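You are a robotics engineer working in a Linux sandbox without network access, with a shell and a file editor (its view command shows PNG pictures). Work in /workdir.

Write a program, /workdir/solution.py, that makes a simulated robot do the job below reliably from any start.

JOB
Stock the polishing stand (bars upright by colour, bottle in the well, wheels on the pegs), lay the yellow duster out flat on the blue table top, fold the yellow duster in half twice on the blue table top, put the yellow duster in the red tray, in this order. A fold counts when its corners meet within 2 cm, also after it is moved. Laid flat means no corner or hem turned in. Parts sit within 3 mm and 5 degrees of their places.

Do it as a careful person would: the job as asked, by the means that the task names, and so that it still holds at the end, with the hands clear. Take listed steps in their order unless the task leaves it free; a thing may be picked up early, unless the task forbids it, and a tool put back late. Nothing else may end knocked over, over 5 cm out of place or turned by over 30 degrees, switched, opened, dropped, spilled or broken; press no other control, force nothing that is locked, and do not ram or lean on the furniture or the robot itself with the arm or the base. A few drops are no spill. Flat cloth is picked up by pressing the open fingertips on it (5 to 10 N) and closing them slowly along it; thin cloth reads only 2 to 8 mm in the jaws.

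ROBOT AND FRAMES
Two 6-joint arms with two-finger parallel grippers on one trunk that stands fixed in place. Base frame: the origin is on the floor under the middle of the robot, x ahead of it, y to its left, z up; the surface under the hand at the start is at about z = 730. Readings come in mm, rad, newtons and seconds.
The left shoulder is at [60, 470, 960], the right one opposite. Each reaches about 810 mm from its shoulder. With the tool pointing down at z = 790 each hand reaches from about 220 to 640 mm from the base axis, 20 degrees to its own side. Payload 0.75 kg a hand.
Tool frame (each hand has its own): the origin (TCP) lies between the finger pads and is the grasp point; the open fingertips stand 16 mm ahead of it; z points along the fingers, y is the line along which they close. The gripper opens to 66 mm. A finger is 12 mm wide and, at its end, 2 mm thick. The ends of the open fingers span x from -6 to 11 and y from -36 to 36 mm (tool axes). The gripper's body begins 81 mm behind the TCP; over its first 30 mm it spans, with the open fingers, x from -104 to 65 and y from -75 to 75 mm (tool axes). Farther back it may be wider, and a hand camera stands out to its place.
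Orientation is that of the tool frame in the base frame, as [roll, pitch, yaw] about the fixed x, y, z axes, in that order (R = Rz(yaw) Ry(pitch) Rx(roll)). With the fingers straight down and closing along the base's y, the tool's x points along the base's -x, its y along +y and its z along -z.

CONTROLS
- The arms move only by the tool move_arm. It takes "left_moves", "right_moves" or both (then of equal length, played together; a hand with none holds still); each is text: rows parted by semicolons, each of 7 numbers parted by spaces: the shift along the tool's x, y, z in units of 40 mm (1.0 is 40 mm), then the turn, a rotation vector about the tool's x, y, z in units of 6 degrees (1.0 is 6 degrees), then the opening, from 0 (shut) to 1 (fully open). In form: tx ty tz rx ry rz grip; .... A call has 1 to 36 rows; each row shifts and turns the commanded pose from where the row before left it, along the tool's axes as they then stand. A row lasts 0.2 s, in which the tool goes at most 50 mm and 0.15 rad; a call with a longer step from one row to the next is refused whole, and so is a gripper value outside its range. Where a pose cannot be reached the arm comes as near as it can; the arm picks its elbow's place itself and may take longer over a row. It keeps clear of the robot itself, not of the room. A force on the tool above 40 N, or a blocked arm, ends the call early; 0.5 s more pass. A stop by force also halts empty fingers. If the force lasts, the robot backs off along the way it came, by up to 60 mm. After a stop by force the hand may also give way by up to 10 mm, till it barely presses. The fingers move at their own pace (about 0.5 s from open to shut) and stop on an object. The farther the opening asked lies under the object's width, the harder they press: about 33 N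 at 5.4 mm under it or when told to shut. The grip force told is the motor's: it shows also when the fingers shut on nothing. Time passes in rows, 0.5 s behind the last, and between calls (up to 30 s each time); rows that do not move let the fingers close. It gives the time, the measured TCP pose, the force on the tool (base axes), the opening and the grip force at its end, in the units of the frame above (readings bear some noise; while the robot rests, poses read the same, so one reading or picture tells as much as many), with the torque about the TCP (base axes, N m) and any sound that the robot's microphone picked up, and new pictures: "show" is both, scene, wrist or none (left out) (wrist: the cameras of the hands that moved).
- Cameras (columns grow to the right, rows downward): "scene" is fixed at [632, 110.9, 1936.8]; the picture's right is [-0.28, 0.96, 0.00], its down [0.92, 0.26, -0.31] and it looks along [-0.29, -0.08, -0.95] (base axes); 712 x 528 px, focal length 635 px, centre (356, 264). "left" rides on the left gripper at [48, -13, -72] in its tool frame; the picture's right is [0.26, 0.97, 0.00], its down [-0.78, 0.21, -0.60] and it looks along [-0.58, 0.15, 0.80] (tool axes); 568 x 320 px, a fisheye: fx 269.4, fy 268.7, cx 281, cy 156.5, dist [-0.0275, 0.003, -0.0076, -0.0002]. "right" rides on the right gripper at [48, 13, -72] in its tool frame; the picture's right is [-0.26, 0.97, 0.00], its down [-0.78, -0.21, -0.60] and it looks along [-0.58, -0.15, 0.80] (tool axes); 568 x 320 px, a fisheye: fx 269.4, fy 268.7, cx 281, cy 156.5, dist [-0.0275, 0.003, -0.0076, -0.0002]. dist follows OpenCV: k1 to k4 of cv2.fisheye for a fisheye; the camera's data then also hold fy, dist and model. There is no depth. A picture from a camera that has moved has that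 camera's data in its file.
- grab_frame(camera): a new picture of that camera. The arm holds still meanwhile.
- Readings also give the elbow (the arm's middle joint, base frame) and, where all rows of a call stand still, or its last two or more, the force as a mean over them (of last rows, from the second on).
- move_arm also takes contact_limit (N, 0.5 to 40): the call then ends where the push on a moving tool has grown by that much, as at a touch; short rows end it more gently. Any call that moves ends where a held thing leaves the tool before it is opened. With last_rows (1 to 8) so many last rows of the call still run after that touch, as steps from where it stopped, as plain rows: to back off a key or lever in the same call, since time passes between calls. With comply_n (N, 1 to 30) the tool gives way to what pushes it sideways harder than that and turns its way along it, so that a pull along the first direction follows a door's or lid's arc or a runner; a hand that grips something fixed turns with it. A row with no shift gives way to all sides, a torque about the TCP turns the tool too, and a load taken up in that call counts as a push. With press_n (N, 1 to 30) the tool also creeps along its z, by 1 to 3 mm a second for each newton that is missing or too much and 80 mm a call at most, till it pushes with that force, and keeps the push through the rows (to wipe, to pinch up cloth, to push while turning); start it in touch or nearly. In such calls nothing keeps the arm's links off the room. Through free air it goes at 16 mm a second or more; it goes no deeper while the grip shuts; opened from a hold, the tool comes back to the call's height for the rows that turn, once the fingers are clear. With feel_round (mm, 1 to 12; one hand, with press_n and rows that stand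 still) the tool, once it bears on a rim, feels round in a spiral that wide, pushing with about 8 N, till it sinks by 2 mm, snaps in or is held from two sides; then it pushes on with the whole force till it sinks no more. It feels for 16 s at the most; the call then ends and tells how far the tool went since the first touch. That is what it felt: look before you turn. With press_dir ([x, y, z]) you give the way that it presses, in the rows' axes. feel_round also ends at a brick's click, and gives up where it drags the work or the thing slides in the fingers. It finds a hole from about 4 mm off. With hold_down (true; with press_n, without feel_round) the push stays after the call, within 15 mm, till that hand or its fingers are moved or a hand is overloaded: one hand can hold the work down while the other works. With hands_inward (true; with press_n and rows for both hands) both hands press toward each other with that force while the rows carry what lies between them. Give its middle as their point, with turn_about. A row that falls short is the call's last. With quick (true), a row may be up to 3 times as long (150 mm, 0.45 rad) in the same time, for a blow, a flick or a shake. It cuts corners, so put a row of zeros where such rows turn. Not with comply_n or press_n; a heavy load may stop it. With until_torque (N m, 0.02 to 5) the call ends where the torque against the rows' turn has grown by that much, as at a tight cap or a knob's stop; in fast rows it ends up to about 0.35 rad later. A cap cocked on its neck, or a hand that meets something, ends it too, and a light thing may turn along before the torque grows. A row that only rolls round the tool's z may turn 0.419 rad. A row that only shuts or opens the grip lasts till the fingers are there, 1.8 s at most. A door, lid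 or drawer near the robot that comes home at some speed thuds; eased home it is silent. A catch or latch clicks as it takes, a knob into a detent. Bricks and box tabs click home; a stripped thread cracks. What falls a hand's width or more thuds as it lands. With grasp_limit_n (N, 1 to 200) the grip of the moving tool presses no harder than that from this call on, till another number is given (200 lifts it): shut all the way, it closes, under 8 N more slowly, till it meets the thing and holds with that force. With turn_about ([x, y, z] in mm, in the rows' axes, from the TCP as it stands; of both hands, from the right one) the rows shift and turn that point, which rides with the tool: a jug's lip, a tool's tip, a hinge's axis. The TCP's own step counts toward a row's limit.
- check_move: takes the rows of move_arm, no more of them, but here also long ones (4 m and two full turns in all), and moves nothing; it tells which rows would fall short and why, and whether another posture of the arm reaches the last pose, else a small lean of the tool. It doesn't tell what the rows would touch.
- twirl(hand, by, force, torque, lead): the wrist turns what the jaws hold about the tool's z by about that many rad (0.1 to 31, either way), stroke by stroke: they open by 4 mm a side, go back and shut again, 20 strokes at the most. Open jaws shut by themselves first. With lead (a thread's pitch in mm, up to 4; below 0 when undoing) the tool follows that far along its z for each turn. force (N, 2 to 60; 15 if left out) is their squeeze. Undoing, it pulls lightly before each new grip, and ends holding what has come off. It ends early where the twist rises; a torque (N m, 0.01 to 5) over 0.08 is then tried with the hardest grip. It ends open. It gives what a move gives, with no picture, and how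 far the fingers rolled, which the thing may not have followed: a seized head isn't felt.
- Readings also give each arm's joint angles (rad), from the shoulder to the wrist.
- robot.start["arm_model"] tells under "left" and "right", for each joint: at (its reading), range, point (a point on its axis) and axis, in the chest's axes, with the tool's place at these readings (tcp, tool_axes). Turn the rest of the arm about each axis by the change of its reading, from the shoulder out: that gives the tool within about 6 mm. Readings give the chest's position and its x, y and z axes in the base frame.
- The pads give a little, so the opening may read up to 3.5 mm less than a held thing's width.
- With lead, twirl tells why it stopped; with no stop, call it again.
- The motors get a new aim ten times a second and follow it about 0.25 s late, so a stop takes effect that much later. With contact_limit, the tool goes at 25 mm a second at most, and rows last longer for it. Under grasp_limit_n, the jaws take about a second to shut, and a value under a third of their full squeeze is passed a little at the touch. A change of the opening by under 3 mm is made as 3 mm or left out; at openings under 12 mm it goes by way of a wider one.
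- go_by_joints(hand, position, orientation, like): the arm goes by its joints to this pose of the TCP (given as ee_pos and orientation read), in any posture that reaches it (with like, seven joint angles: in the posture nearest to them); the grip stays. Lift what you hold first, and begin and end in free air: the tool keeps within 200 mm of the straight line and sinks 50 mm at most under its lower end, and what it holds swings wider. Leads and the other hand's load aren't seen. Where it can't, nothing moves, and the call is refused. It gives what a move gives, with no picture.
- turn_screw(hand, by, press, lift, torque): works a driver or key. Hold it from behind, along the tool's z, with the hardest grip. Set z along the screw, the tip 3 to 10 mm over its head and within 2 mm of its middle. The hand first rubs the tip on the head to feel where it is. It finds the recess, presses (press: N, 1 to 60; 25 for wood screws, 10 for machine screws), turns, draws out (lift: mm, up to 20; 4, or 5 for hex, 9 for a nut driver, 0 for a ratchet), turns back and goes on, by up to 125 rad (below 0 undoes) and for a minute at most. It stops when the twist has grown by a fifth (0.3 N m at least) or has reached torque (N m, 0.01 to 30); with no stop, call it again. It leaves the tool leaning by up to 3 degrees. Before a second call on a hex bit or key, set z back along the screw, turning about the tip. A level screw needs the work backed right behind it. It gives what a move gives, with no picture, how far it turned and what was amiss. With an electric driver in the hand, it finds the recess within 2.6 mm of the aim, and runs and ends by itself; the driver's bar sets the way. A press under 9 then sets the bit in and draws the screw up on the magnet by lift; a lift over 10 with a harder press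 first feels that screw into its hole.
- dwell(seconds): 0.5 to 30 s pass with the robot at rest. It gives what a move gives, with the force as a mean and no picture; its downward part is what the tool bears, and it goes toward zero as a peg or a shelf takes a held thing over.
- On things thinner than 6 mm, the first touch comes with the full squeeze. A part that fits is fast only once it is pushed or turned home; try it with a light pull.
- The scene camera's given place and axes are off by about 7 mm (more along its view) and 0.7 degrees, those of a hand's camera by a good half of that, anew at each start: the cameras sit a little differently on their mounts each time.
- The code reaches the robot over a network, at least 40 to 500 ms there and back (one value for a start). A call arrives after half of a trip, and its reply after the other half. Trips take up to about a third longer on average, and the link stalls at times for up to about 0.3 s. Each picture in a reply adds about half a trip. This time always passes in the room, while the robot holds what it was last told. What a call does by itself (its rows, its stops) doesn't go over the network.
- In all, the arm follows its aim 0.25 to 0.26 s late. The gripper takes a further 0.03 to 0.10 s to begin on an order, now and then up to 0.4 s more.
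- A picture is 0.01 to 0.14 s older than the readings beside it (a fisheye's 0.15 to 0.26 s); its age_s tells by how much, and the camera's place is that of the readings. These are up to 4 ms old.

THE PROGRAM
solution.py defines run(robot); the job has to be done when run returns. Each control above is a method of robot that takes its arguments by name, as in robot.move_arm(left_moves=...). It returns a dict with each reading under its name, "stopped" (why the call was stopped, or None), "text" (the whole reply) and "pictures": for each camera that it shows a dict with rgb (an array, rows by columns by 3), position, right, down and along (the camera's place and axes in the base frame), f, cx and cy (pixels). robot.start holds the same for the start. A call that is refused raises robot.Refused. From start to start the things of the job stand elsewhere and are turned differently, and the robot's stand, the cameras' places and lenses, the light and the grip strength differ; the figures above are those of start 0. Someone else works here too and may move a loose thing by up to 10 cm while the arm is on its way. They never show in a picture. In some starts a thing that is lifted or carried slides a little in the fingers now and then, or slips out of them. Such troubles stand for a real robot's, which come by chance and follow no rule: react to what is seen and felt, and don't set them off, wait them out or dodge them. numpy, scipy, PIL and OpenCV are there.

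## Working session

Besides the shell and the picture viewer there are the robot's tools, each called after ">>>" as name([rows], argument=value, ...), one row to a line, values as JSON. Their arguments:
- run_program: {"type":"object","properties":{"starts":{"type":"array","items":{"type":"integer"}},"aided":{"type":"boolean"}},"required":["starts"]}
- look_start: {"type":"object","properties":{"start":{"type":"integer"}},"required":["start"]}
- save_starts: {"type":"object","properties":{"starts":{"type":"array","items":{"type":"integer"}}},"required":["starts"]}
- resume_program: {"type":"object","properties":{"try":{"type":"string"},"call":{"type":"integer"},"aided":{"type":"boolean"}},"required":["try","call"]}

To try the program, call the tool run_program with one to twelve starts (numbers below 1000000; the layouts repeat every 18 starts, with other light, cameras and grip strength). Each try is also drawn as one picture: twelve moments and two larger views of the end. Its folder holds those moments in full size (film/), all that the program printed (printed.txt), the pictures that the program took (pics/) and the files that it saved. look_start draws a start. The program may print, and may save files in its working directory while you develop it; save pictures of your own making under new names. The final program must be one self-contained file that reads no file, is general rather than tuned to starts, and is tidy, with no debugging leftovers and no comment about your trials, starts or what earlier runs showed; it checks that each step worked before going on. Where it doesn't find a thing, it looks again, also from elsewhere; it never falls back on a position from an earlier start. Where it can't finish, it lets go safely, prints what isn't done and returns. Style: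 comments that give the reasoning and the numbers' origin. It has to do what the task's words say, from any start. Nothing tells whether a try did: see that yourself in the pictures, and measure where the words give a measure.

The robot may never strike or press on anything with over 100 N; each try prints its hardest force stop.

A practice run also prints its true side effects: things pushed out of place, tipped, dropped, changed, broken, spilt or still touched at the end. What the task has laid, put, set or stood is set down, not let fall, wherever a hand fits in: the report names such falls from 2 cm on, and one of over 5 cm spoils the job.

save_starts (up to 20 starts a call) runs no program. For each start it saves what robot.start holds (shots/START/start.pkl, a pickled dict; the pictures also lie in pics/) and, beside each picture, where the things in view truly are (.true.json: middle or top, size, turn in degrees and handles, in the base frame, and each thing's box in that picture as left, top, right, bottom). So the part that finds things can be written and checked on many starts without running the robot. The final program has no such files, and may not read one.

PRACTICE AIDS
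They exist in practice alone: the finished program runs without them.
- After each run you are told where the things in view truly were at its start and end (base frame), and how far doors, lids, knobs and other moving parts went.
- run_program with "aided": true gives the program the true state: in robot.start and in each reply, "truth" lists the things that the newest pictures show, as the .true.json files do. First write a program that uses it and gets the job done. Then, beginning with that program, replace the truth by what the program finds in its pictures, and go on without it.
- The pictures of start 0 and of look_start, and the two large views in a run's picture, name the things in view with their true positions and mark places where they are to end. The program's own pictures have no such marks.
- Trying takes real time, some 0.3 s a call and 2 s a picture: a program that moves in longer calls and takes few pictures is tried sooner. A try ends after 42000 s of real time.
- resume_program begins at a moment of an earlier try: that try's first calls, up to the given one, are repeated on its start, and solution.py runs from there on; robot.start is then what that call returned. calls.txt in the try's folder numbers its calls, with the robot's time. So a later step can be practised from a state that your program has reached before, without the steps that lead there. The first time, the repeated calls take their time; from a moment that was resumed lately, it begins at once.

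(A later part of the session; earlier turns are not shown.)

```bash
cd /workdir && wc -l src/*.py dev/folds.py dev/exp.py dev/debug.py && cat src/80_fold.py
```

```text
   103 src/00_head.py
   218 src/10_arm.py
   219 src/20_vision.py
   306 src/30_world.py
   218 src/40_parts.py
    78 src/45_room.py
   365 src/50_stock.py
   232 src/55_cloth.py
   256 src/60_hands.py
   330 src/70_duster.py
   174 src/80_fold.py
    35 src/90_job.py
    73 dev/folds.py
     3 dev/exp.py
    85 dev/debug.py
  2695 total
# ---------------------------------------------------------------- folding, and the tray

HALF = SIDE / 2
SPINE_SPAN = 46.0                       # a pinch this wide bends the duster sharply where the first fold is to be
SPINE_X = PLATFORM_X + 140
SCOOP = 19.0                            # a finger that goes deeper under the packet pushes its layers along


def gliding(arm, stations, speed):
    """A path from where a hand stands through stations. Each has a point for the fingertips and, in degrees,
    the heading, the lean, and how far the fingers trail behind as the hand goes to its left."""
    heading, pitch, back = Rotation.from_matrix(arm.pose.R @ DOWN).as_euler("ZXY", degrees=True)
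    rows = paced([(*tips(arm), heading, -back, -pitch), *((*point, *angles) for point, *angles in stations)], speed)
    return [tips_at(row[:3], *row[3:] * (DEG, DEG, -DEG)) for row in rows[1:]]


def upper_finger(pose):
    """The direction from the lower finger to the upper one."""
    return pose.R[:, 1] * np.sign(pose.R[2, 1])


K = dict(span=48, inset=10, insetF=15, la=34, lb=6, tension=0, sweep=60, comb=30, combz=12, low=24, off=0, eh=75, spy=False, speed=20, t1=4)  # dbg


class Folder(Spreader):

    def lay_double(self, apart, span, end, leans=None):
        """Lift the duster by the middle line that both hands hold, so that the halves hang down evenly and no
        corner is bent in the jaws. Then draw it back onto the table, with the hems trailing."""
        here, hang = (tips(self.left) + tips(self.right)) / 2, HALF - span / 2 + 3
        # The hems touch down at once and are swept 60 mm along the table, so that they can't turn under.
        # Then the hands come down on the arc on which a chain that drags on the table is just taut.
        lay = [(hang + K["sweep"] - 12, hang + 2), (hang, 0.86 * hang), (0.72 * hang, 0.72 * hang), (0.45 * hang, 0.56 * hang),
               (0.2 * hang, 0.34 * hang), (3, max(22, K["low"])), (0, K["low"])]
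        self.carry_both([at(here, 0.3 * hang), at(here, 0.6 * hang), at(here, hang + 25), at(end + (hang + K["sweep"]) * X, hang + 25)], apart, 15, leans=leans)
        if K["spy"]: peek(self, "hung")  # dbg
        self.carry_both([at(end + step * X, height) for step, height in lay], apart, K["speed"], leans=leans)
        if K["spy"]: peek(self, "down")  # dbg

    def fold_first(self, cloth):
        """The first fold, along the middle line that runs from hand to hand."""
        _, ahead, _ = cloth.frame()
        corners = cloth.quad()
        right, left = (corners[np.argsort(side * corners @ left_of(ahead))[:2]].mean(0) for side in (1, -1))
        across = unit(left - right)
        centre, width = cloth.chord((left + right) / 2, across, 24)
        pair = self.best_pair(*(self.pinch_options(arm, centre + side * (width / 2 - 8) * across, across, (0,), SPINE_SPAN)
                                for arm, side in zip(self.arms, (1, -1))))
        if not pair:
            self.slide(cloth, -angle_of(ahead), self.bed - (5, 8))
            raise Lost
        # A little tension, and the slack that the duster lay with, keep the fold straight between the hands.
        apart = self.pinch_both(*pair[1:], SPINE_SPAN, together=True) + K["t1"] + np.clip(0.7 * (SIDE - width), 0, 6)
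        self.lay_double(apart, SPINE_SPAN, np.array([SPINE_X, self.bed[1]]))
        self.let_go(*self.arms)

    def swivel(self, cloth):
        """Turn the strip till it points away from the robot, with its fold at the left: only so do both hands reach
        its middle. A fingertip draws each end along, for twisted at its middle it would buckle."""
        middle, ahead, size = cloth.frame()
        yaw = angle_of(left_of(ahead) if size[0] < size[1] else ahead)
        goal, paths = np.array([min(412.0, self.farthest - 178), min(137.0, np.mean(self.lane) + 40)]), {}
        for arm, side, roll in ((self.right, -1, -65 * DEG), (self.left, 1, 120 * DEG)):
            spots = [at(middle + part ** 2 * (goal - middle) + side * (99 - 3 * side + 3 * part) * rot_z(yaw - part * yaw)[:2, 0], LAYER)
                     for part in [0, *eased(max(abs(yaw) / 0.1, norm(goal - middle) / 8))]]
            paths[arm] = max(([tips_at(spot, bearing(arm, spot), lean * DEG, roll=roll) for spot in spots]
                              for lean in range(14 - 7 * side, 41, 5)), key=lambda path: min(0.08, *map(arm.room, path)))
            note("swivel", min(arm.room(pose) for pose in paths[arm]), min(self.obstacles().clearance(pose(hand_points(0))) for pose in paths[arm]))
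            self.touch(arm, paths[arm][0], 0, 3)
        note("gaps", min(hands_gaps([a], [b]).min() for a, b in zip(paths[self.left], paths[self.right])), min(forearm_gap(self.left, a, b) for a, b in zip(paths[self.left], paths[self.right])))
        # The soft arms keep up the push if their aims stay as deep under the table top as they are now.
        self.play({arm: [pose.moved(arm.pose.p + arm.slack - path[0].p) for pose in path[1:]] for arm, path in paths.items()}, pressing=True)
        note("swivelled", [(tips(arm) - (0, 0, 730), arm.force) for arm in self.arms])
        self.play({arm: line(arm.pose, arm.pose.raised(30), 15) for arm in self.arms})
        self.let_go(*self.arms)

    def fold_second(self, cloth):
        """The second fold, made like the first."""
        middle, ahead, size = cloth.frame()
        across, heading = left_of(ahead), angle_of(ahead) + np.pi / 2
        centre, width = cloth.chord(middle, across, 24)
        # Where the layers differ in width, the right hand has to get the narrower one too.
        insets = (K["inset"], K["insetF"] + max(0.0, 2 * (width - HALF - 2)))
        left, right = (cloth.chord(centre + side * (width / 2 - 25) * across, ahead)[0] + side * (25 - inset) * across + K["off"] * ahead
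                       for side, inset in zip((1, -1), insets))
        leans = np.array([K["lb"], K["la"]]) * DEG
        held = self.pinch_both(tips_at(at(left, 0), heading, -leans[0]), tips_at(at(right, 0), heading, leans[1]), K["span"], together=True)
        note("apart", norm(left - right), held)
        if K["spy"]: peek(self, "held")  # dbg
        self.lay_double(norm(left - right) + K["tension"], K["span"], np.array([SPINE_X, middle[1]]), leans)
        # The far fingers stay while the jaws open, and then stroke down what stood in them.
        widths, poses = np.array([13.0, 35.0, 56.0]), {arm: arm.pose for arm in self.arms}
        self.play({arm: [pose.moved((-width / 2, 0, 0)) for width in widths] for arm, pose in poses.items()}, {arm: widths for arm in poses})
        self.play({arm: through([arm.pose, *(arm.pose.moved((-step, 0, TABLE_Z + height - tips(arm)[2]))
                                             for step, height in ((K["comb"], K["combz"]), (K["comb"], 70)))], 10) for arm in self.arms})

    def scoop(self, cloth):
        """Take the packet by the middle of its second fold, which bulges so that a slanting finger slides under it."""
        arm, (middle, ahead, size) = self.left, cloth.frame()
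        out, widths = np.r_[left_of(ahead), 0], closing(40, 7)
        # Any lower, the fingertip would stick on the table.
        shut = tips_at(at(middle, 4.5) + (size[1] / 2 - SCOOP) * out, angle_of(ahead), -8 * DEG, -38 * DEG)
        gaping = shut.moved(20 * upper_finger(shut))
        before = gaping.moved((SCOOP + 10) * out)
        note("scoop", arm.room(before), arm.room(shut), self.obstacles().clearance(before(hand_points(40))))
        self.fly(arm, before.raised(60), opening=40)
        self.go(arm, before.raised(4), speed=15)
        self.settle({arm: before})
        self.go(arm, gaping, speed=6)
        self.play({arm: [shut.moved(max(width, 6) / 2 * upper_finger(shut)) for width in widths]}, {arm: widths})
        note("held", arm.width)
        self.check_hold(arm)

    def face_tray(self, cloth):
        """Turn the packet till its second fold faces the tray."""
        self.slide(cloth, -93 * DEG - angle_of(cloth.frame()[1]), np.array([min(self.tray.p[0], 420), self.lane[0] + 105]), 3 * LAYER)

    def even_out(self, cloth):
        """Draw the packet along the table by that fold. This pulls the slack out of its lowest layer."""
        self.scoop(cloth)
        arm, heading = self.left, angle_of(cloth.frame()[1]) / DEG
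        start = tips(arm)[:2]
        way = np.array([start[0], self.lane[1] - 70 - SCOOP]) - start
        self.bear({arm: gliding(arm, [(at(start + part * way, height), heading, -8, 42)
                                      for part, height in ((0.1, 40), (0.35, K["eh"]), (0.6, 0.75 * K["eh"]), (0.9, 25), (1, 12))], 12)})
        self.slip_off(arm)

    def slip_off(self, arm):
        """Let go of a scooped fold: the lower finger stays while the jaws open, and is then drawn out from under it."""
        upper, widths = upper_finger(arm.pose), np.array([13.0, 24.0])
        self.play({arm: [arm.pose.moved(upper * width / 2) for width in widths]}, {arm: widths})
        self.go(arm, arm.pose.moved((0, 30, 8)), arm.pose.moved((0, 44, 40)), speed=12)
        self.go(arm, hovering(arm.pose, FLIGHT), speed=20)

    def into_tray(self, cloth):
        """Draw the packet over the rim into the tray. Hung up, its layers would shift on each other."""
        self.scoop(cloth)
        arm, way, heading = self.left, self.tray.R[:2, 1], self.tray.yaw / DEG
        end = self.tray.p[:2] + (HALF / 2 - SCOOP + 10) * way
        stations = [(at(tips(arm)[:2] + 12 * way, 40), angle_of(cloth.frame()[1]) / DEG, -8, 38)]
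        stations += [(at(end - step * way, height), heading, -8, trail)
                     for step, height, trail in ((170, 70, 30), (70, 70, 28), (15, 36, 28), (0, 15, 25))]
        self.bear({arm: gliding(arm, stations, 14)})
        self.let_go(arm)

    def in_tray(self, cloth):
        return np.abs(self.tray.inv()(np.c_[cloth.outline, np.zeros(len(cloth.outline))])[:, :2]).max() < TRAY_HALF

    def fold_and_stow(self, cloth):
        """Take the flat duster through both folds and into the tray. False if it has to be spread anew."""
        # Each step with the height at which the outline then lies, and the test that it has to pass.
        steps = [(self.fold_first, 2 * LAYER, lambda cloth: cloth.folded(SIDE)),
                 (self.swivel, 2 * LAYER, lambda cloth: cloth.folded(SIDE) and cloth.frame()[2][0] > 200 and cloth.frame()[1][0] > np.cos(10 * DEG)),
                 (self.fold_second, 3 * LAYER, lambda cloth: cloth.folded(HALF)),
                 (self.face_tray, 3 * LAYER, lambda cloth: cloth.folded(HALF)),
                 (self.even_out, 3 * LAYER, lambda cloth: cloth.folded(HALF)),
                 (self.into_tray, 3 * LAYER + TRAY_FLOOR, lambda cloth: cloth.folded(HALF) and self.in_tray(cloth))]
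        as_before = lambda cloth: cloth.flat(BLUNT + 4)
        for step, height, worked in steps:
            for _ in range(4):
                try:
                    step(cloth)
                except Lost:
                    note("LOST", step.__name__, [l.split(", in ")[1] for l in traceback.format_exc().split("\n") if ", in " in l][1:])
                    pass
                self.release()
                cloth = self.duster(height)
                report(self, step.__name__, cloth, worked(cloth))  # dbg
                if worked(cloth) or not as_before(cloth):
                    break
            if not worked(cloth):
                return False
            as_before = worked
        return True
```

```bash
cd /workdir && cat src/60_hands.py src/90_job.py src/00_head.py
```

```text
# ---------------------------------------------------------------- pinching and carrying cloth

PINCH = np.array([TIP_X, 0.0, TIP])     # where the fingertips meet, in the tool frame
SPAN = 36.0                             # the opening with which a pinch begins; from less the cloth slips out
PRESS = 6.0                             # N; with the joints' friction the fingertips then press about 9
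TILTS = np.arange(-24, 79, 3) * DEG
# Corner points of what the hand has within the box of its body: bracket, rails, camera, wrist and fingers.
HAND_SHAPE = np.vstack([box_points(-104, 0, -42, 42, -111, -81), box_points(-28, 28, -75, 75, -111, -81),
                        box_points(30, 72, -34, 34, -110, -61), box_points(-45, 45, -45, 45, -260, -140),
                        box_points(-2, 9, -20, 20, TIP, TIP)])


class Lost(Exception):
    """A hand did not get the duster, or no longer has it."""


def tips_at(point, heading, lean=0.0, pitch=0.0, roll=0.0):
    """A hand with its fingertips at a point, and the ridge in its jaws along `heading`. The fingers swing from
    straight down by `lean` along the ridge, which leaves the jaws level, and then by `pitch` to its left."""
    R = rot(pitch * rot_z(heading)[:, 0]) @ hand_turn(heading, lean) @ rot_z(-roll)
    return Pose(point - R @ PINCH, R)


def reaching(arm, point, heading, least=-np.inf, roll=0.0):
    """Such poses for each of the TILTS in the arm's plane, with no less lean than `least`."""
    off = bearing(arm, point) - heading
    leans = np.maximum(least, np.arcsin(np.sin(TILTS) * np.cos(off)))
    pitches = np.arctan(np.tan(TILTS) * np.sin(off))
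    return [tips_at(point, heading, lean, pitch, roll) for lean, pitch in zip(leans, pitches)]


def least_lean(apart):
    """Hands that face each other have to lean apart by so much, or their brackets meet."""
    return min(36 * DEG, (255 - apart) * 0.22 * DEG)


def tips(arm):
    return arm.pose(PINCH)


def holding(arm):
    return 0.8 < arm.width < 16         # empty jaws read 0, a pinch of the duster 2 and more


def closing(span, step):
    """Openings, one for each row, that shut the jaws slowly. They take no small steps under 12 mm."""
    return np.r_[np.linspace(span, 13, int(span / step) - 1)[1:], 0, 0]


def angle_of(way):
    return np.arctan2(way[1], way[0])


def left_of(way):
    return np.array([-way[1], way[0]])


def bearing(arm, point):
    """The heading from the shoulder to a point: leaning this way lengthens the reach most."""
    return angle_of(point[:2] - arm.shoulder[:2])


def heading_of(pose):
    """The heading that a hand has when it is set upright by the shortest turn."""
    axis = np.cross(pose.R[:, 2], -UP)
    return angle_of(-rot(unit(axis) * np.arctan2(norm(axis), -pose.R[2, 2])) @ pose.R[:, 0])


def hands_gaps(lefts, rights):
    """The gap between the hands for each pair of these poses: the widest slab that fits between them."""
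    yaw = angle_of(lefts[0](PINCH) - rights[0](PINCH))
    normals = np.array([(rot_z(yaw + turn * DEG) @ rot_y(tilt * DEG))[:, 0]
                        for turn in (-30, 0, 30) for tilt in range(-45, 46, 15)]).T
    left, right = (np.array([pose(HAND_SHAPE) for pose in poses]) @ normals for poses in (lefts, rights))
    return (left.min(1)[:, None] - right.max(1)).max(2)


def forearm_gap(arm, pose, other):
    """How near the other hand, at its pose, is to the axis of this arm's forearm."""
    return norm(np.linspace(*arm.joints_at(arm.solve(pose)), 12)[:, None] - other(HAND_BODY)).min()


def paced(stations, speed):
    """One row of numbers for each row of a move through these stations."""
    lengths = np.r_[0, np.cumsum(norm(np.diff(stations, axis=0)) + 1e-3)]
    marks = lengths[-1] * np.r_[0, eased(lengths[-1] / speed)]
    return np.array([np.interp(marks, lengths, column) for column in np.transpose(stations)]).T


def flinging(end, way, start, run, length):
    """The points, one for each row, at which the fingertips fling out what hangs `length` below them, and lay it down.

    Let straight down, its lower end would as likely turn under as not. So the hands go along `way` for half of its
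    swing, from `start` to `run` beyond the `end`, and drop as it whips out ahead of them. Then they draw it back, slowly
    lest it slide on. The numbers are those that opened the worst curled ends in a model of a hanging chain.
    """
    low = 0.54 * length
    swing = [(start, length + 40), (0.47 * start + 0.53 * run, length + 22), (run, length + 40), (run - 32, min(length, low + 122))]
    drag = paced([(run - 46, low), (0.56 * (run - 46), 0.8 * low), (0.24 * (run - 46), 0.45 * low), (8, 24), (0, 9)], 28)
    return [at(end + step * way, height) for step, height in [*swing, *drag]]


class Pincher(Stocker):
    rolls = None                        # by how much each hand, as it pinched, was turned from facing the other

    def carried(self, arm, options, quick_rows):
        """A path through one of each row's poses: it tilts the hand as little and as smoothly as the reach and
        the things around allow. The first row of `options` is where the hand stands."""
        offs = np.array([rotvec(arm.pose.R @ pose.R.T) for pose in options[0]])
        first = np.argmin(norm(offs))
        columns, body = self.obstacles(), hand_points(8)
        change, calm_rows = np.abs(TILTS - TILTS[:, None]), len(options) - 1 - quick_rows
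        totals, rows, choices, joints = 9 * change[first], [], [], []
        for k, poses in enumerate(options[1:], 1):
            askew = rot(offs[first] * max(0.0, 1 - k / max(12, 0.6 * calm_rows)))     # what the hand is turned otherwise goes out on the way
            rows.append([Pose(pose(PINCH) - askew @ pose.R @ PINCH, askew @ pose.R) for pose in poses])
            joints.append(np.array([arm.solve(pose) for pose in rows[-1]]))
            rooms = np.minimum(joints[-1] - arm.low, arm.high - joints[-1]).min(1)
            gaps = np.array([min(columns.clearance(pose(body)), pose(HAND_BODY)[:, 2].min() - TABLE_Z) for pose in rows[-1]])
            steps = change + 99 * (change > (7 if k <= calm_rows else 19) * DEG)
            if k > calm_rows:           # a joint turns 0.4 rad in a row; for more, the row lasts longer
                steps = steps + 20 * (np.abs(joints[-1][:, None] - joints[-2]).max(2) - 0.36).clip(0)
            choices.append((totals + steps).argmin(1))
            totals = (totals + steps).min(1) + 0.3 * np.abs(TILTS) + 100 * (0.05 - rooms).clip(0) + 0.3 * (15 - gaps).clip(0)
        path, k = [], totals.argmin()
        for poses, choice in zip(rows[::-1], choices[::-1]):
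            path.insert(0, poses[k])
            k = choice[k]
        gap, room = min(columns.clearance(pose(body)) for pose in path), min(arm.room(pose) for pose in path)  # dbg
        if gap < 8 or room < 0: note("CARRY TIGHT", arm.name, gap, room)  # dbg
        return path

    def carry(self, arm, points, heading=None, speed=22.0, fling=()):
        """Take the fingertips through the points, and then through those of a `fling`, one in each row.
        By the last of the former the hand is turned to `heading`, or else in line with the arm."""
        points = paced([tips(arm), *points], speed)
        near, far = bearing(arm, points[0]), bearing(arm, points[-1])
        headings = np.linspace(near + wrap(heading_of(arm.pose) - near),
                               far + (0.0 if heading is None else wrap(heading - far)), len(points))
        rows = [*zip(points, headings), *((point, headings[-1]) for point in fling)]
        self.bear({arm: self.carried(arm, [reaching(arm, *row) for row in rows], len(fling))}, len(fling))

    def carry_both(self, middles, apart, speed=22.0, toe=0.0, fling=(), leans=None):
        """The same for the middle between both hands' fingertips. By the second point the hands are so far apart
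        and side by side. With `toe` they turn the ends of what they hold away from the robot. They lean apart
        as far as they have to, or by `leans`."""
        left, right = tips(self.left), tips(self.right)
        undone = np.maximum(0.0, 1 - np.arange(len(middles) + 1) / 2)
        yaws, spans = undone * wrap(angle_of(left - right) - np.pi / 2), apart + undone * (norm(left - right) - apart)
        stations = [*paced(np.c_[[(left + right) / 2, *middles], 200 * yaws, spans], speed),     # a turn counts 200 mm a rad
                    *((*point, 0.0, apart) for point in fling)]
        paths = {arm: self.carried(arm, [
            reaching(arm, (x, y, z) + side * span / 2 * rot_z(turn / 200)[:, 1], turn / 200 - side * np.pi / 2,
                     least_lean(span) if leans is None else leans[int(side < 0)], self.rolls[arm.name] - side * toe)
            for x, y, z, turn, span in stations], len(fling))
            for arm, side in zip(self.arms, (1, -1))}
        gap = min(hands_gaps([a], [b]).min() for a, b in zip(*paths.values()))  # dbg
        if gap < 10: note("HANDS TIGHT", gap)  # dbg
        self.bear(paths, len(fling))

    def bear(self, paths, quick_rows=0):
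        """Play paths, their last rows in a quick call, and make sure that the hands still hold."""
        count = len(next(iter(paths.values()))) - quick_rows
        for part, options in [(slice(count), {})] + [(slice(count, None), {"quick": True})] * (quick_rows > 0):
            if self.play({arm: path[part] for arm, path in paths.items()}, **options):
                raise Lost
            self.check_hold(*paths)

    def check_hold(self, *arms):
        if not all(holding(arm) for arm in arms):
            raise Lost

    def pinch_options(self, arm, spot, along, turns, span):
        """(cost, pose) for the ways to pinch at a spot, with the ridge turned from the direction `along` by
        one of `turns`. Upright and unturned is best."""
        columns, points, ahead = self.obstacles(), hand_points(span), bearing(arm, spot)
        options = []
        for turn, flip in itertools.product(np.multiply(turns, DEG), (0, np.pi)):
            heading = angle_of(along) + turn + flip
            off = abs(wrap(heading - ahead))
            for lean in np.arange(-36, 37, 6) * DEG if off < 150 * DEG else ():
                pose = tips_at(at(spot, 0), heading, lean)
                if min(arm.room(pose), arm.room(hovering(pose, 75))) > 0.02:
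                    gap = min(columns.clearance(pose(points)), columns.clearance(hovering(pose, 75)(points)))
                    if gap > 4:
                        options.append((1.5 * abs(lean) + lean ** 2 + abs(turn) + 0.25 * off - min(gap, 20) / 20, pose))
        return options

    def pinch_pose(self, arm, spot, along, turns=(0,), span=SPAN):
        """The best of those poses, or None."""
        options = self.pinch_options(arm, spot, along, turns, span)
        return min(options, key=lambda option: option[0], default=(0, None))[1]

    def best_pair(self, lefts, rights):
        """Of both hands' options, the cheapest pair (cost, left pose, right pose) that leaves room between the
        hands, and with which the wrists can turn till the hands are side by side; or None."""
        if not lefts or not rights:
            return None
        turn = wrap(np.pi / 2 - angle_of(lefts[0][1](PINCH) - rights[0][1](PINCH)))
        costs = [np.array([cost + 99 * (abs(wrap(heading_of(pose) - bearing(arm, pose.p)) + turn) > 145 * DEG)
                           for cost, pose in options]) for arm, options in zip(self.arms, (lefts, rights))]
        lefts, rights = ([pose for _, pose in options] for options in (lefts, rights))
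        totals = costs[0][:, None] + costs[1] + 99 * (hands_gaps(lefts, rights) < 15) + abs(turn) / 2
        for i, k in zip(*np.unravel_index(totals.argsort(axis=None), totals.shape)):
            if totals[i, k] > 50 or abs(turn) > 112 * DEG:
                return None
            # Closer than 65 mm the robot takes the arms to meet.
            if min(forearm_gap(self.left, lefts[i], rights[k]), forearm_gap(self.right, rights[k], lefts[i])) > 70:
                return totals[i, k], lefts[i], rights[k]
        return None

    def pinch_both(self, left, right, span=SPAN, together=False):
        """Pinch at both poses, the nearer one first, since the other arm reaches over it. Returns their distance.

        Closing `together`, both hands press before either draws the duster out of shape.
        """
        facing = angle_of(left(PINCH) - right(PINCH))
        self.rolls = {"left": heading_of(left) - facing - np.pi, "right": heading_of(right) - facing}
        for arm, pose in sorted(zip(self.arms, (left, right)), key=lambda pair: pair[1].p[0]):
            if together:
                self.touch(arm, pose, span, PRESS)
            else:
                self.pinch(arm, pose, span)
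        if together:
            widths = closing(span, 5)
            if self.hold_still({arm: widths for arm in self.arms}, len(widths), grasp_limit_n=200):
                self.hold_still({arm: 0 for arm in self.arms}, 2)       # the ridge shifting in the jaws can stop them
            note("pinched both", self.left.width, self.right.width)
            self.check_hold(*self.arms)
        return norm(tips(self.left) - tips(self.right))

    def touch(self, arm, pose, span, force):
        """Come down on the table at a pose, the fingers `span` apart."""
        if pose is None:
            raise Lost
        self.fly(arm, hovering(pose, 75), opening=span)
        self.go(arm, hovering(pose, 18), speed=15)
        self.play({arm: [pose.raised(9)]})
        self.press(arm, force, 8)
        note("pressed", arm.name, tips(arm), arm.pose.p - pose.p, arm.force, "heading", heading_of(pose) / DEG, "lean", np.arccos(min(1, -pose.R[2, 2])) / DEG)

    def stroke(self, arm, path, widths, force):
        """Go through a path on the table while the fingertips keep pressing."""
        self.play({arm: path}, {arm: widths}, pressing=True, press_n=force, press_dir=list(arm.aim_R.T @ -UP), grasp_limit_n=200)

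    def pinch(self, arm, pose, span=SPAN):
        """Press the open fingertips on the table at a pose and close them."""
        self.touch(arm, pose, span, PRESS)
        widths = closing(span, 6)
        self.stroke(arm, [arm.pose] * len(widths), widths, PRESS)
        note("pinched", arm.name, arm.pose.p - pose.p, arm.force, arm.width)
        self.check_hold(arm)

    def let_go(self, *arms):
        self.hold_still({arm: 24.0 for arm in arms}, 2)
        self.play({arm: line(arm.pose, hovering(arm.pose, FLIGHT), 15) for arm in arms})
# ---------------------------------------------------------------- the job

def see_to_stand(world):
    """Stock the stand. Returns what isn't done."""
    try:
        world.stock()
    except Failed as reason:
        world.park()
        return [str(reason)]
    return []


def see_to_duster(world):
    """Spread, fold and stow the duster, anew if a fold comes out untidy. Returns what isn't done."""
    try:
        while not world.fold_and_stow(world.spread()):
            pass
    except (Failed, Lost):
        return ["the duster is not folded twice and in the tray"]
    return []


def run(robot):
    world = Folder(robot)
    try:
        world.calibrate()
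        if not any(world.find_tray(world.look()) for _ in range(3)):
            raise Failed("the tray was not found")
        see_to_stand(world)
        # The duster has been swung about beside the stand, so that is checked once more in the end.
        undone = see_to_duster(world) + see_to_stand(world)
    except (Failed, robot.Refused) as reason:
        undone = ["the job: %s" % reason]
    for words in undone:
        print("Not done:", words)
"""Stock the polishing stand, spread the duster, fold it twice and put it in the tray.

Lengths are mm, angles rad, poses in the base frame unless a name says otherwise.
"""
import copy
import itertools

import cv2
import numpy as np
from scipy.ndimage import gaussian_filter1d, map_coordinates
from scipy.optimize import least_squares
from scipy.spatial.transform import Rotation

TABLE_Z = 730.0
TABLE_HALF = np.array([240.0, 500.0])
PLATFORM_X, PLATFORM_Z = 182.0, 836.0   # front edge and top of the slab that carries the arms
TIP = 16.0                              # the fingertips stand this far ahead of the TCP
FULL_OPEN = 66.0
UP = np.array([0.0, 0.0, 1.0])
DOWN = np.diag([-1.0, 1.0, -1.0])       # fingers down, closing along y, hand camera on the robot's side
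DEG = np.pi / 180


class Failed(Exception):
    """A step could not be done."""


def rot_z(angle):
    c, s = np.cos(angle), np.sin(angle)
    return np.array([[c, -s, 0.0], [s, c, 0.0], [0.0, 0.0, 1.0]])


def rot_y(angle):
    c, s = np.cos(angle), np.sin(angle)
    return np.array([[c, 0.0, s], [0.0, 1.0, 0.0], [-s, 0.0, c]])


def rot(vector):
    return cv2.Rodrigues(np.asarray(vector, float))[0]


def rotvec(matrix):
    return Rotation.from_matrix(matrix).as_rotvec()


def wrap(angle, period=2 * np.pi):
    return (angle + period / 2) % period - period / 2


def unit(vector):
    return vector / (np.linalg.norm(vector, axis=-1, keepdims=True) + 1e-12)


def norm(vector):
    return np.linalg.norm(vector, axis=-1)


def at(xy, height):
    """The point that lies `height` over the table at xy."""
    return np.array([xy[0], xy[1], TABLE_Z + height])


def hand_turn(yaw, lean=0.0):
    """Tool axes with the jaws level: `lean` swings the fingers from straight down toward heading `yaw`."""
    return rot_z(yaw) @ rot_y(-lean) @ DOWN


class Pose:
    """A rigid placement; `a * b` chains two, `a(points)` carries points into the outer frame."""

    def __init__(self, p=(0.0, 0.0, 0.0), R=np.eye(3)):
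        self.p, self.R = np.array(p, float), np.array(R, float)

    def __mul__(self, other):
        return Pose(self(other.p), self.R @ other.R)

    def __call__(self, points):
        return np.asarray(points, float) @ self.R.T + self.p

    def inv(self):
        return Pose(-self.R.T @ self.p, self.R.T)

    def moved(self, shift, turn=(0.0, 0.0, 0.0)):
        """Shifted, and turned about its own origin, along the outer axes."""
        return Pose(self.p + shift, rot(turn) @ self.R)

    def raised(self, height):
        return Pose(self.p + height * UP, self.R)

    def backed(self, distance):
        """Drawn back along its own z."""
        return Pose(self.p - distance * self.R[:, 2], self.R)

    def toward(self, other, part):
        return self.moved(part * (other.p - self.p), part * rotvec(other.R @ self.R.T))

    @property
    def yaw(self):
        return np.arctan2(self.R[1, 0], self.R[0, 0])


def on_table(x, y, yaw=0.0):
    return Pose((x, y, TABLE_Z), rot_z(yaw))
```

```bash
cd /workdir && cat src/70_duster.py
```

```text
# ---------------------------------------------------------------- spreading the duster
#
# The duster keeps a crease wherever it is bent back sharply. So a corner that may be turned in is never
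# pinched, and the piece in the jaws, which can't turn over, always goes in front when the duster is laid.

X, Y = np.eye(2)
# A hem is pinched with one finger on the bare table, so that no strip is left over that could turn under.
HEM_DEPTH, HEM_END = SPAN / 2 - 3.5, 15.0
HANG = SIDE - 14                        # of the duster below two such pinches
TRAIL = SIDE * 2 ** 0.5 - 28            # and below one such pinch
LAYER = 2.5                             # the duster's thickness
LONG_GRIP = 185.0                       # hands farther apart than this lean little, and hold most of a hem
OPEN_SHARE = 0.72                       # a duster that covers more of its area can't be lying double
TOE = 15 * DEG                          # bows the hanging duster so that its lower corners point away from the robot


class Spreader(Pincher):
    true_hem = X                        # the direction from the hem that the last lay left free, into the duster
    moves_left = 90                     # it takes about ten to spread it, but luck varies widely

    @property
    def lane(self):
        """From where to where along y the table is free between stand and tray."""
        return self.stand(box_points(*STAND_BOX))[:, 1].max(), self.tray(TRAY)[:, 1].min()

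    @property
    def bed(self):
        """The middle of the duster's place: in that lane, as near as platform and table allow."""
        near = max(PLATFORM_X + 84, self.table.p[0] - TABLE_HALF[0] + 20)
        # The right arm runs out of reach when the table stands far to the left, so keep to the stand's side.
        return np.array([near + SIDE / 2, min(self.lane[0] + SIDE / 2 + 34, np.mean(self.lane))])

    @property
    def farthest(self):
        """How far ahead the fingertips may go, for the rails on the wall."""
        return self.table.p[0] + TABLE_HALF[0] - 46

    def duster(self, height=2.0):
        """The duster's outline in a new picture from above."""
        for _ in range(3):
            view = self.look()
            cloth = cloth_in(view, height)
            if cloth:
                self.find_tray(view)
                return cloth
        raise Lost

    def within_reach(self, middle, apart, toe=0.0):
        """Whether both hands, side by side, can hold the duster so far apart about this point."""
        columns, body = self.obstacles(), hand_points(8)
        return all(any(arm.room(pose) > 0.08 and columns.clearance(pose(body)) > 10 and pose(HAND_BODY)[:, 2].min() > TABLE_Z + 15
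                       for pose in reaching(arm, middle + side * apart / 2 * np.r_[Y, 0], -side * np.pi / 2,
                                            least_lean(apart), self.rolls[arm.name] - side * toe))
                   for arm, side in zip(self.arms, (1, -1)))

    def hem_grip(self, cloth, hem, exact, deeper=0.0, away=False):
        """Both hands' poses as far apart on a hem as they can get, or None. With the hands side by side the
        hem faces the robot, or else `away` from it. An `exact` grip has both corners with the ridges along the hem."""
        stations = [HEM_END, hem.length - HEM_END]
        if not exact:
            stations += [station for trim in (20, 45, 70) for station in (HEM_END + trim, hem.length - HEM_END - trim)
                         if hem.length - trim > LONG_GRIP + 2 * HEM_END]
        options, grips = {}, []
        for arm, station in itertools.product(self.arms, stations):
            at_corner = station < 30 or hem.whole and station > hem.length - 30
            spot = cloth.nearest(hem.start + station * hem.way) + (HEM_DEPTH + deeper) * hem.inward
            turns = (-10, 0, 10) if exact else (-10, 0, 10, 80, 90, 100) if at_corner else (-20, -10, 0, 10, 20, 70, 90, 110)
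            options[arm, station] = self.pinch_options(arm, spot, hem.way, turns, SPAN)
        for left, right in itertools.permutations(stations, 2):
            if (abs(left - right) > min(LONG_GRIP, hem.length - 2 * HEM_END - 1)
                    and (cross(hem.inward, hem.way) * (left - right) < 0) == away):
                pair = self.best_pair(options[self.left, left], options[self.right, right])
                if pair:
                    grips.append((pair[0] - abs(left - right) / 20, *pair[1:]))
        return min(grips, key=lambda grip: grip[0])[1:] if grips else None

    def take_hem(self, hem, grip):
        """Pinch a hem. Returns how far apart to hold the hands, the y for their middle that keeps the duster
        in its lane, and how long it hangs."""
        note("HEM", hem.start, hem.end, hem.chance, hem.doubt)
        apart = self.pinch_both(*grip) - 5
        spare = max(0.0, SIDE - 2 * HEM_END - apart)        # of the held hem, beyond the second hand
        corner_right = norm(tips(self.right)[:2] - hem.start) < hem.length / 2
        self.true_hem = X if spare > 0.8 * SIDE or hem.whole else Y if corner_right else -Y
        return apart, self.bed[1] - spare * (0.45 if corner_right else 0.0), np.hypot(HANG, 0.7 * spare)

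    def fling(self, points, apart, toe=0.0):
        """Lift what both hands hold to the first of the points, take it through the others and let go."""
        here, start = (tips(self.left) + tips(self.right))[:2] / 2, points[0]
        via = at((2 * here + start[:2]) / 3, 0.5 * (start[2] - TABLE_Z))
        self.carry_both([via, start - 45 * UP, start], apart, toe=toe, fling=points[1:])
        self.let_go(*self.arms)

    def lay_back(self, hem, grip):
        """Take the duster by a hem that faces the robot, and lay it on its place from the far edge to the near one."""
        apart, y, length = self.take_hem(hem, grip)
        end, toe = np.array([self.bed[0] - SIDE / 2 + 30, y]), TOE * (apart > LONG_GRIP)
        run = min(265.0, self.farthest - 70 - end[0])
        while run > 200 and not self.within_reach(at(end + run * X, length + 40), apart, toe):
            run -= 5
        note("run", run, apart)
        self.fling(flinging(end, X, run - 230, run, length), apart, toe)

    def lay_forward(self, hem, grip, away):
        """Take the duster by a hem and lay it so that the opposite hem lies before the robot.

        If the held hem faces the robot, this turns the duster over, and that hem is laid back on top of it.
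        """
        apart, y, length = self.take_hem(hem, grip)
        end = np.array([self.bed[0] + SIDE / 2, y])
        start = max(0.0, end[0] - self.farthest + 30)
        while start < 80 and not self.within_reach(at(end - start * X, length + 40), apart):
            start += 5
        points = flinging(end, -X, start, 205, length)
        limit = end[0] - (0 if away else 95)
        while len(points) > 5 and not (points[-1][0] <= limit and self.within_reach(points[-1], apart)
                                       and self.within_reach(at(points[-1], 14), apart) | (not away)):
            points.pop()
        x, height = points[-1][0], points[-1][2] - TABLE_Z
        rest = [(x, 14)] if away else [(x, 0.7 * height), (x - 20, 0.4 * height), (x - 55, 26), (x - 80, 13)]
        note("run", start, apart, x, height)
        if height > 14:
            points += list(paced([points[-1], *(at((x, y), height) for x, height in rest)], 24))[1:]
        self.true_hem = X
        self.fling(points, apart)

    def facing(self, cloth, hem):
        """The turn, and the place for the duster's middle, that bring a hem before both hands; or None."""
        angle = -angle_of(hem.inward)
        outline, ends = ((points - cloth.middle) @ rot_z(angle)[:2, :2].T for points in (cloth.outline, np.array([hem.start, hem.end])))
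        near = self.bed[0] - SIDE / 2 + 8 if hem.length > LONG_GRIP else PLATFORM_X + 135     # close hands lean apart
        goal = np.array([min(near - ends[0, 0], self.farthest + 10 - outline[:, 0].max()), self.lane[0] + 28 - outline[:, 1].min()])
        reach = norm(goal + ends - self.right.shoulder[:2]).min()
        fits = goal[1] + outline[:, 1].max() < self.lane[1] + 10 and reach < 665 and abs(angle) < 75 * DEG    # more crumples it
        return (angle, goal) if fits and (abs(angle) > 10 * DEG or norm(goal - cloth.middle) > 12) else None

    def slide(self, cloth, angle, goal, height=0.0):
        """Press both open fingertips on the duster's middle, and turn and shift it on the table."""
        arm, parts = self.left, eased(max(abs(angle) / 0.09, norm(goal - cloth.middle) / 8))
        heading = bearing(arm, (goal + cloth.middle) / 2) - angle / 2
        if height:                      # folded, it is steered best with the fingers along its longer side
            _, ahead, size = cloth.frame()
            heading += wrap(2 * (angle_of(ahead) + np.pi / 2 * (size[0] > size[1]) - heading)) / 2
        for lean in np.array([0, 9, -9, 18, -18, 27, 36]) * DEG:
            path = [tips_at(at(cloth.middle + part ** 2 * (goal - cloth.middle), height / 2), heading + part * angle, lean)
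                    for part in [0, *parts]]
            if min(arm.room(pose) for pose in [hovering(path[0], 75), *path]) > 0.02:
                break
        note("SLIDE", angle / DEG, cloth.middle, goal, lean / DEG)
        self.touch(arm, path[0], FULL_OPEN, 4)
        self.stroke(arm, [pose.raised(arm.pose.p[2] - path[0].p[2]) for pose in path[1:]], FULL_OPEN, 4)
        self.go(arm, hovering(arm.pose, FLIGHT), speed=15)
        self.true_hem = X

    def trail(self, cloth, deeper, repeats):
        """Hang the duster from one of its tips, which untangles it, and lay it out from there."""
        # It folds most easily along its threads, and those run with the hems.
        places = [(-corner.inward, [(corner.point + (HEM_END + deeper) * leg + (HEM_DEPTH + deeper) * unit(other - other @ leg * leg), leg)
                                    if corner.angle > 70 * DEG else (corner.inside(28 + deeper), leg)
                                    for leg, other in itertools.permutations(corner.legs)])
                  for corner in sorted(cloth.corners(), key=lambda corner: -corner.chance)]
        skip = max(0, repeats - 1) % 3          # taken by the same tip again, it falls the same way
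        places = places[skip:] + places[:skip]
        for arm, (out, spots) in itertools.product(self.arms, places + [(X, [(cloth.middle, X), (cloth.middle, Y)])]):
            options = [option for spot, way in spots for option in self.pinch_options(arm, spot, way, (-10, 0, 10), SPAN + deeper)]
            if options:
                break
        # The tip is to go in front, and the wrist has to be able to turn it there.
        turn = self.trail_course() - angle_of(out)
        pose = min(options, key=lambda option: option[0] + abs(wrap(heading_of(option[1]) + turn + 45 * DEG)), default=(0, None))[1]
        self.pinch(arm, pose, SPAN + deeper)
        if arm is self.left:
            self.lay_trail(-45 * DEG + np.clip(wrap(heading_of(pose) + turn + 45 * DEG), -0.8, 0.8))
        else:                           # only fetch it
            self.carry(arm, [tips(arm) + 380 * UP, at(self.bed - (60, 60), 380)])

    def trail_course(self):
        return max(42 * DEG, np.arccos(min(1.0, (self.farthest - 75 - PLATFORM_X - 130) / TRAIL)))

    def lay_trail(self, heading):
        """Lay what the left hand holds from the near right to the far left. What hangs lowest is always one of
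        the duster's own corners, and that comes to lie before both hands."""
        arm, way = self.left, rot_z(self.trail_course())[:2, 0]
        end = np.array([PLATFORM_X + 130, self.bed[1] - 145]) + TRAIL * way
        start, *points = flinging(end, -way, TRAIL - 240, TRAIL - 10, TRAIL + 15)
        self.carry(arm, [at(tips(arm), max(200, tips(arm)[2] - TABLE_Z)), start - 40 * UP, start], heading, fling=points)
        self.let_go(arm)
        self.true_hem = X

    def pinning(self, point, level, way, width, step):
        """The pose with one fingertip at a point and the other `width` away along `way`, lower by `step`.
        Without that step the hand has the axes `level`."""
        R = rot(np.arctan(step / max(width, 25)) * np.cross(UP, np.r_[way, 0])) @ level
        return Pose(point - R @ PINCH + R[:, 1] * np.sign(R[:2, 1] @ way) * width / 2, R)

    def unroll(self, spot, way, lead, thickness, turns=(0, -15, 15)):
        """Set the shut jaws down `lead` mm before a spot and slide them there. Then one fingertip pins the duster,
        and the other, a layer higher, strokes on along `way`."""
        options = [(*option, arm) for arm in self.arms
                   for option in self.pinch_options(arm, spot + 33 * way, left_of(way), turns, FULL_OPEN)]
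        for _, level, arm in sorted(options, key=lambda option: option[0]):
            along = unit(level.R[:2, 1]) * np.sign(level.R[:2, 1] @ way)
            pin = spot + 25 * (way - along)
            first, last = (self.pinning(at(point, thickness), level.R, along, 0, -LAYER) for point in (pin - lead * along, pin))
            if min(arm.room(first), arm.room(hovering(first, 75))) > 0.02:
                self.park(self.other(arm))
                self.fly(arm, hovering(first, 75), opening=0)
                self.go(arm, first.raised(4), last.raised(4), speed=10)
                self.press(arm, 4, 4 + thickness)
                pin, widths = tips(arm), np.linspace(13, FULL_OPEN, 11)
                self.stroke(arm, [self.pinning(pin, level.R, along, width, -LAYER) for width in widths], widths, 4)
                note("unroll", arm.name, pin - (0, 0, 730), tips(arm) - pin)
                self.go(arm, hovering(arm.pose, FLIGHT), speed=15)
                return
        note("unroll out of reach")

    def iron(self, cloth, corners):
        """Open corners that are turned onto the duster."""
        middle = cloth.quad().mean(0)
        for corner in corners:
            out, short = unit(corner - middle), norm(cloth.nearest(corner) - corner)
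            note("IRON", corner, short)
            # The corner's tip lies twice as far in as its fold.
            self.unroll(corner - (2 * short + 15) * out, out, 0, LAYER, range(-45, 46, 15))

    def put_down(self, arm):
        """Lay what one hand holds on the duster's place, clear of stand and tray, and let go."""
        end = self.bed - (SIDE / 2 - 30, 95)
        try:
            if holding(arm) and tips(arm)[2] > TABLE_Z + 60:
                if arm is self.left:
                    return self.lay_trail(None)
                self.carry(arm, [at(end + step * X, height) for step, height in ((190, 300), (120, 220), (20, 60), (0, 12))],
                           heading_of(arm.pose))
        except Lost:
            pass
        self.let_go(arm)

    def release(self):
        """Put down whatever the hands hold, and take them out of the picture. The left has more reach and goes last."""
        if holding(self.left) and self.right.width < 16:
            self.let_go(self.right)
            self.park(self.right)
        for arm in sorted(self.arms, key=holding):
            if arm.width < 16:
                self.put_down(arm)
            self.park(arm)

    def likely_hems(self, cloth, last, sheet):
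        """The hems worth pinching after the lay `last`, the most promising first."""
        opened = cloth.area > OPEN_SHARE * SIDE ** 2
        # Where that lay should have left a true hem, it may look less like one.
        trust = {"O": 0.6, "F": 0.6, "W": 0.2}.get(last, 0.0)
        # If the duster has come out short, the hem that was held is the one that lies turned in.
        suspect = opened and last in ("W", "L") and not (sheet and cloth.frame()[2][0] > SIDE - 8)

        def merit(hem):
            place = -1 if suspect and hem.inward[0] > 0.7 else hem.inward @ (self.true_hem * (not suspect, 1))
            return 2 * place + 4 * hem.chance + 3 * hem.whole + min(hem.length, SIDE - 10) / 12 - max(hem.doubt, 2.5)

        # On an open duster any long hem is a better bet than to begin anew.
        hems = [hem for hem in (cloth.sides() if sheet else cloth.hems()) if opened and hem.length > LONG_GRIP
                or hem.chance + trust * (hem.inward @ self.true_hem > 0.5) > 0.58]
        return sorted(hems, key=merit, reverse=True)

    def next_move(self, cloth, done):
        """A letter for the move that the duster needs next, and that move. `done` has the letters so far:
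        Trail, Walk along a part of a hem, Lay by a whole hem, Forward, Over, Iron, Rotate, and ! where one failed."""
        failures, share = done[-6:].count("!"), cloth.area / SIDE ** 2
        lays = "".join(letter for letter in done.split("T")[-1] if letter in "WLFO")
        opened, turned, deeper = share > OPEN_SHARE, lays.endswith(("O", "F")), 3.0 * (failures % 3)
        anew = "T", lambda: self.trail(cloth, 2 * deeper, done[len(done.rstrip("T!")):].count("T"))
        # A duster that lies double passes for a smaller one, and a lay by its corners only clamps the layers.
        doubled = lays.endswith("LL") and not opened
        if not (done or opened) or doubled or len(lays) + failures >= (14 if opened or turned else 7 if share > 0.6 else 4):
            return anew
        sheet = share > 0.85 and cloth.square()
        if (sheet or turned) and not done.endswith("I"):
            corners = [corner for corner, short in zip(cloth.quad(), cloth.shortfalls())
                       if BLUNT <= short < 45 and (sheet or corner[0] < cloth.middle[0])]
            if corners:
                return "I", lambda: self.iron(cloth, corners)
        # A corner that ironing hasn't opened is turned under. If a fling doesn't free it, it has to come on top.
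        since = done.replace("O", "T").split("T")[-1]
        over = sheet and since.count("LI") + since.count("WI") > 1
        hems = self.likely_hems(cloth, lays[-1:], sheet)
        for hem in hems:
            for away, exact in itertools.product((False, True), (True, False) if hem.whole else (False,)):
                if away and not (hem.whole or opened and hem.length > LONG_GRIP + 2 * HEM_END):
                    continue
                grip = self.hem_grip(cloth, hem, exact, deeper, away)
                if grip and (away or over):
                    return "F" if away else "O", lambda: self.lay_forward(hem, grip, away)
                if grip:
                    return "L" if hem.whole else "W", lambda: self.lay_back(hem, grip)
                if hem.whole and not exact and hem.inward[0] > 0.8 and not done.endswith("R") and self.facing(cloth, hem):
                    return "R", lambda: self.slide(cloth, *self.facing(cloth, hem))
        for hem in hems if "R" not in done[-2:] else ():
            if self.facing(cloth, hem):
                return "R", lambda: self.slide(cloth, *self.facing(cloth, hem))
        return anew

    def spread(self):
        """Lay the duster out flat. Returns its outline.

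        Trailed, it shows a corner with a stretch of its hems. Held there and at a point of one hem, it hangs
        with that corner's other hem free, and so that shows whole when it is laid. By that it is laid out.
        """
        done = ""
        while self.moves_left > 0:
            self.moves_left -= 1
            try:
                cloth = self.duster()
                cloth_truth(self, "SPREAD?")
                note("RECT", cloth.frame()[2], cloth.shortfalls(), cloth.area ** .5, [(round(float(k.doubt), 1), round(float(k.chance), 1)) for k in cloth.corners() if k.doubt < 4.5], [(round(h.length), h.whole) for h in cloth.hems()])
                self.done = done  # dbg
                checkpoint(self)
                # A corner that has been ironed open stands up a little, and so looks shorter.
                if cloth.flat(BLUNT + 4 * done.endswith("I")):
                    note("FLAT")
                    return cloth
                letter, move = self.next_move(cloth, done)
                done += letter
                note("DOING", done)
                move()
            except Lost:
                done += "!"
                note("LOST", done, [l.split(", in ")[1] for l in traceback.format_exc().split("\n") if ", in " in l][1:])
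            self.release()
        raise Failed("the duster could not be laid out flat")
```

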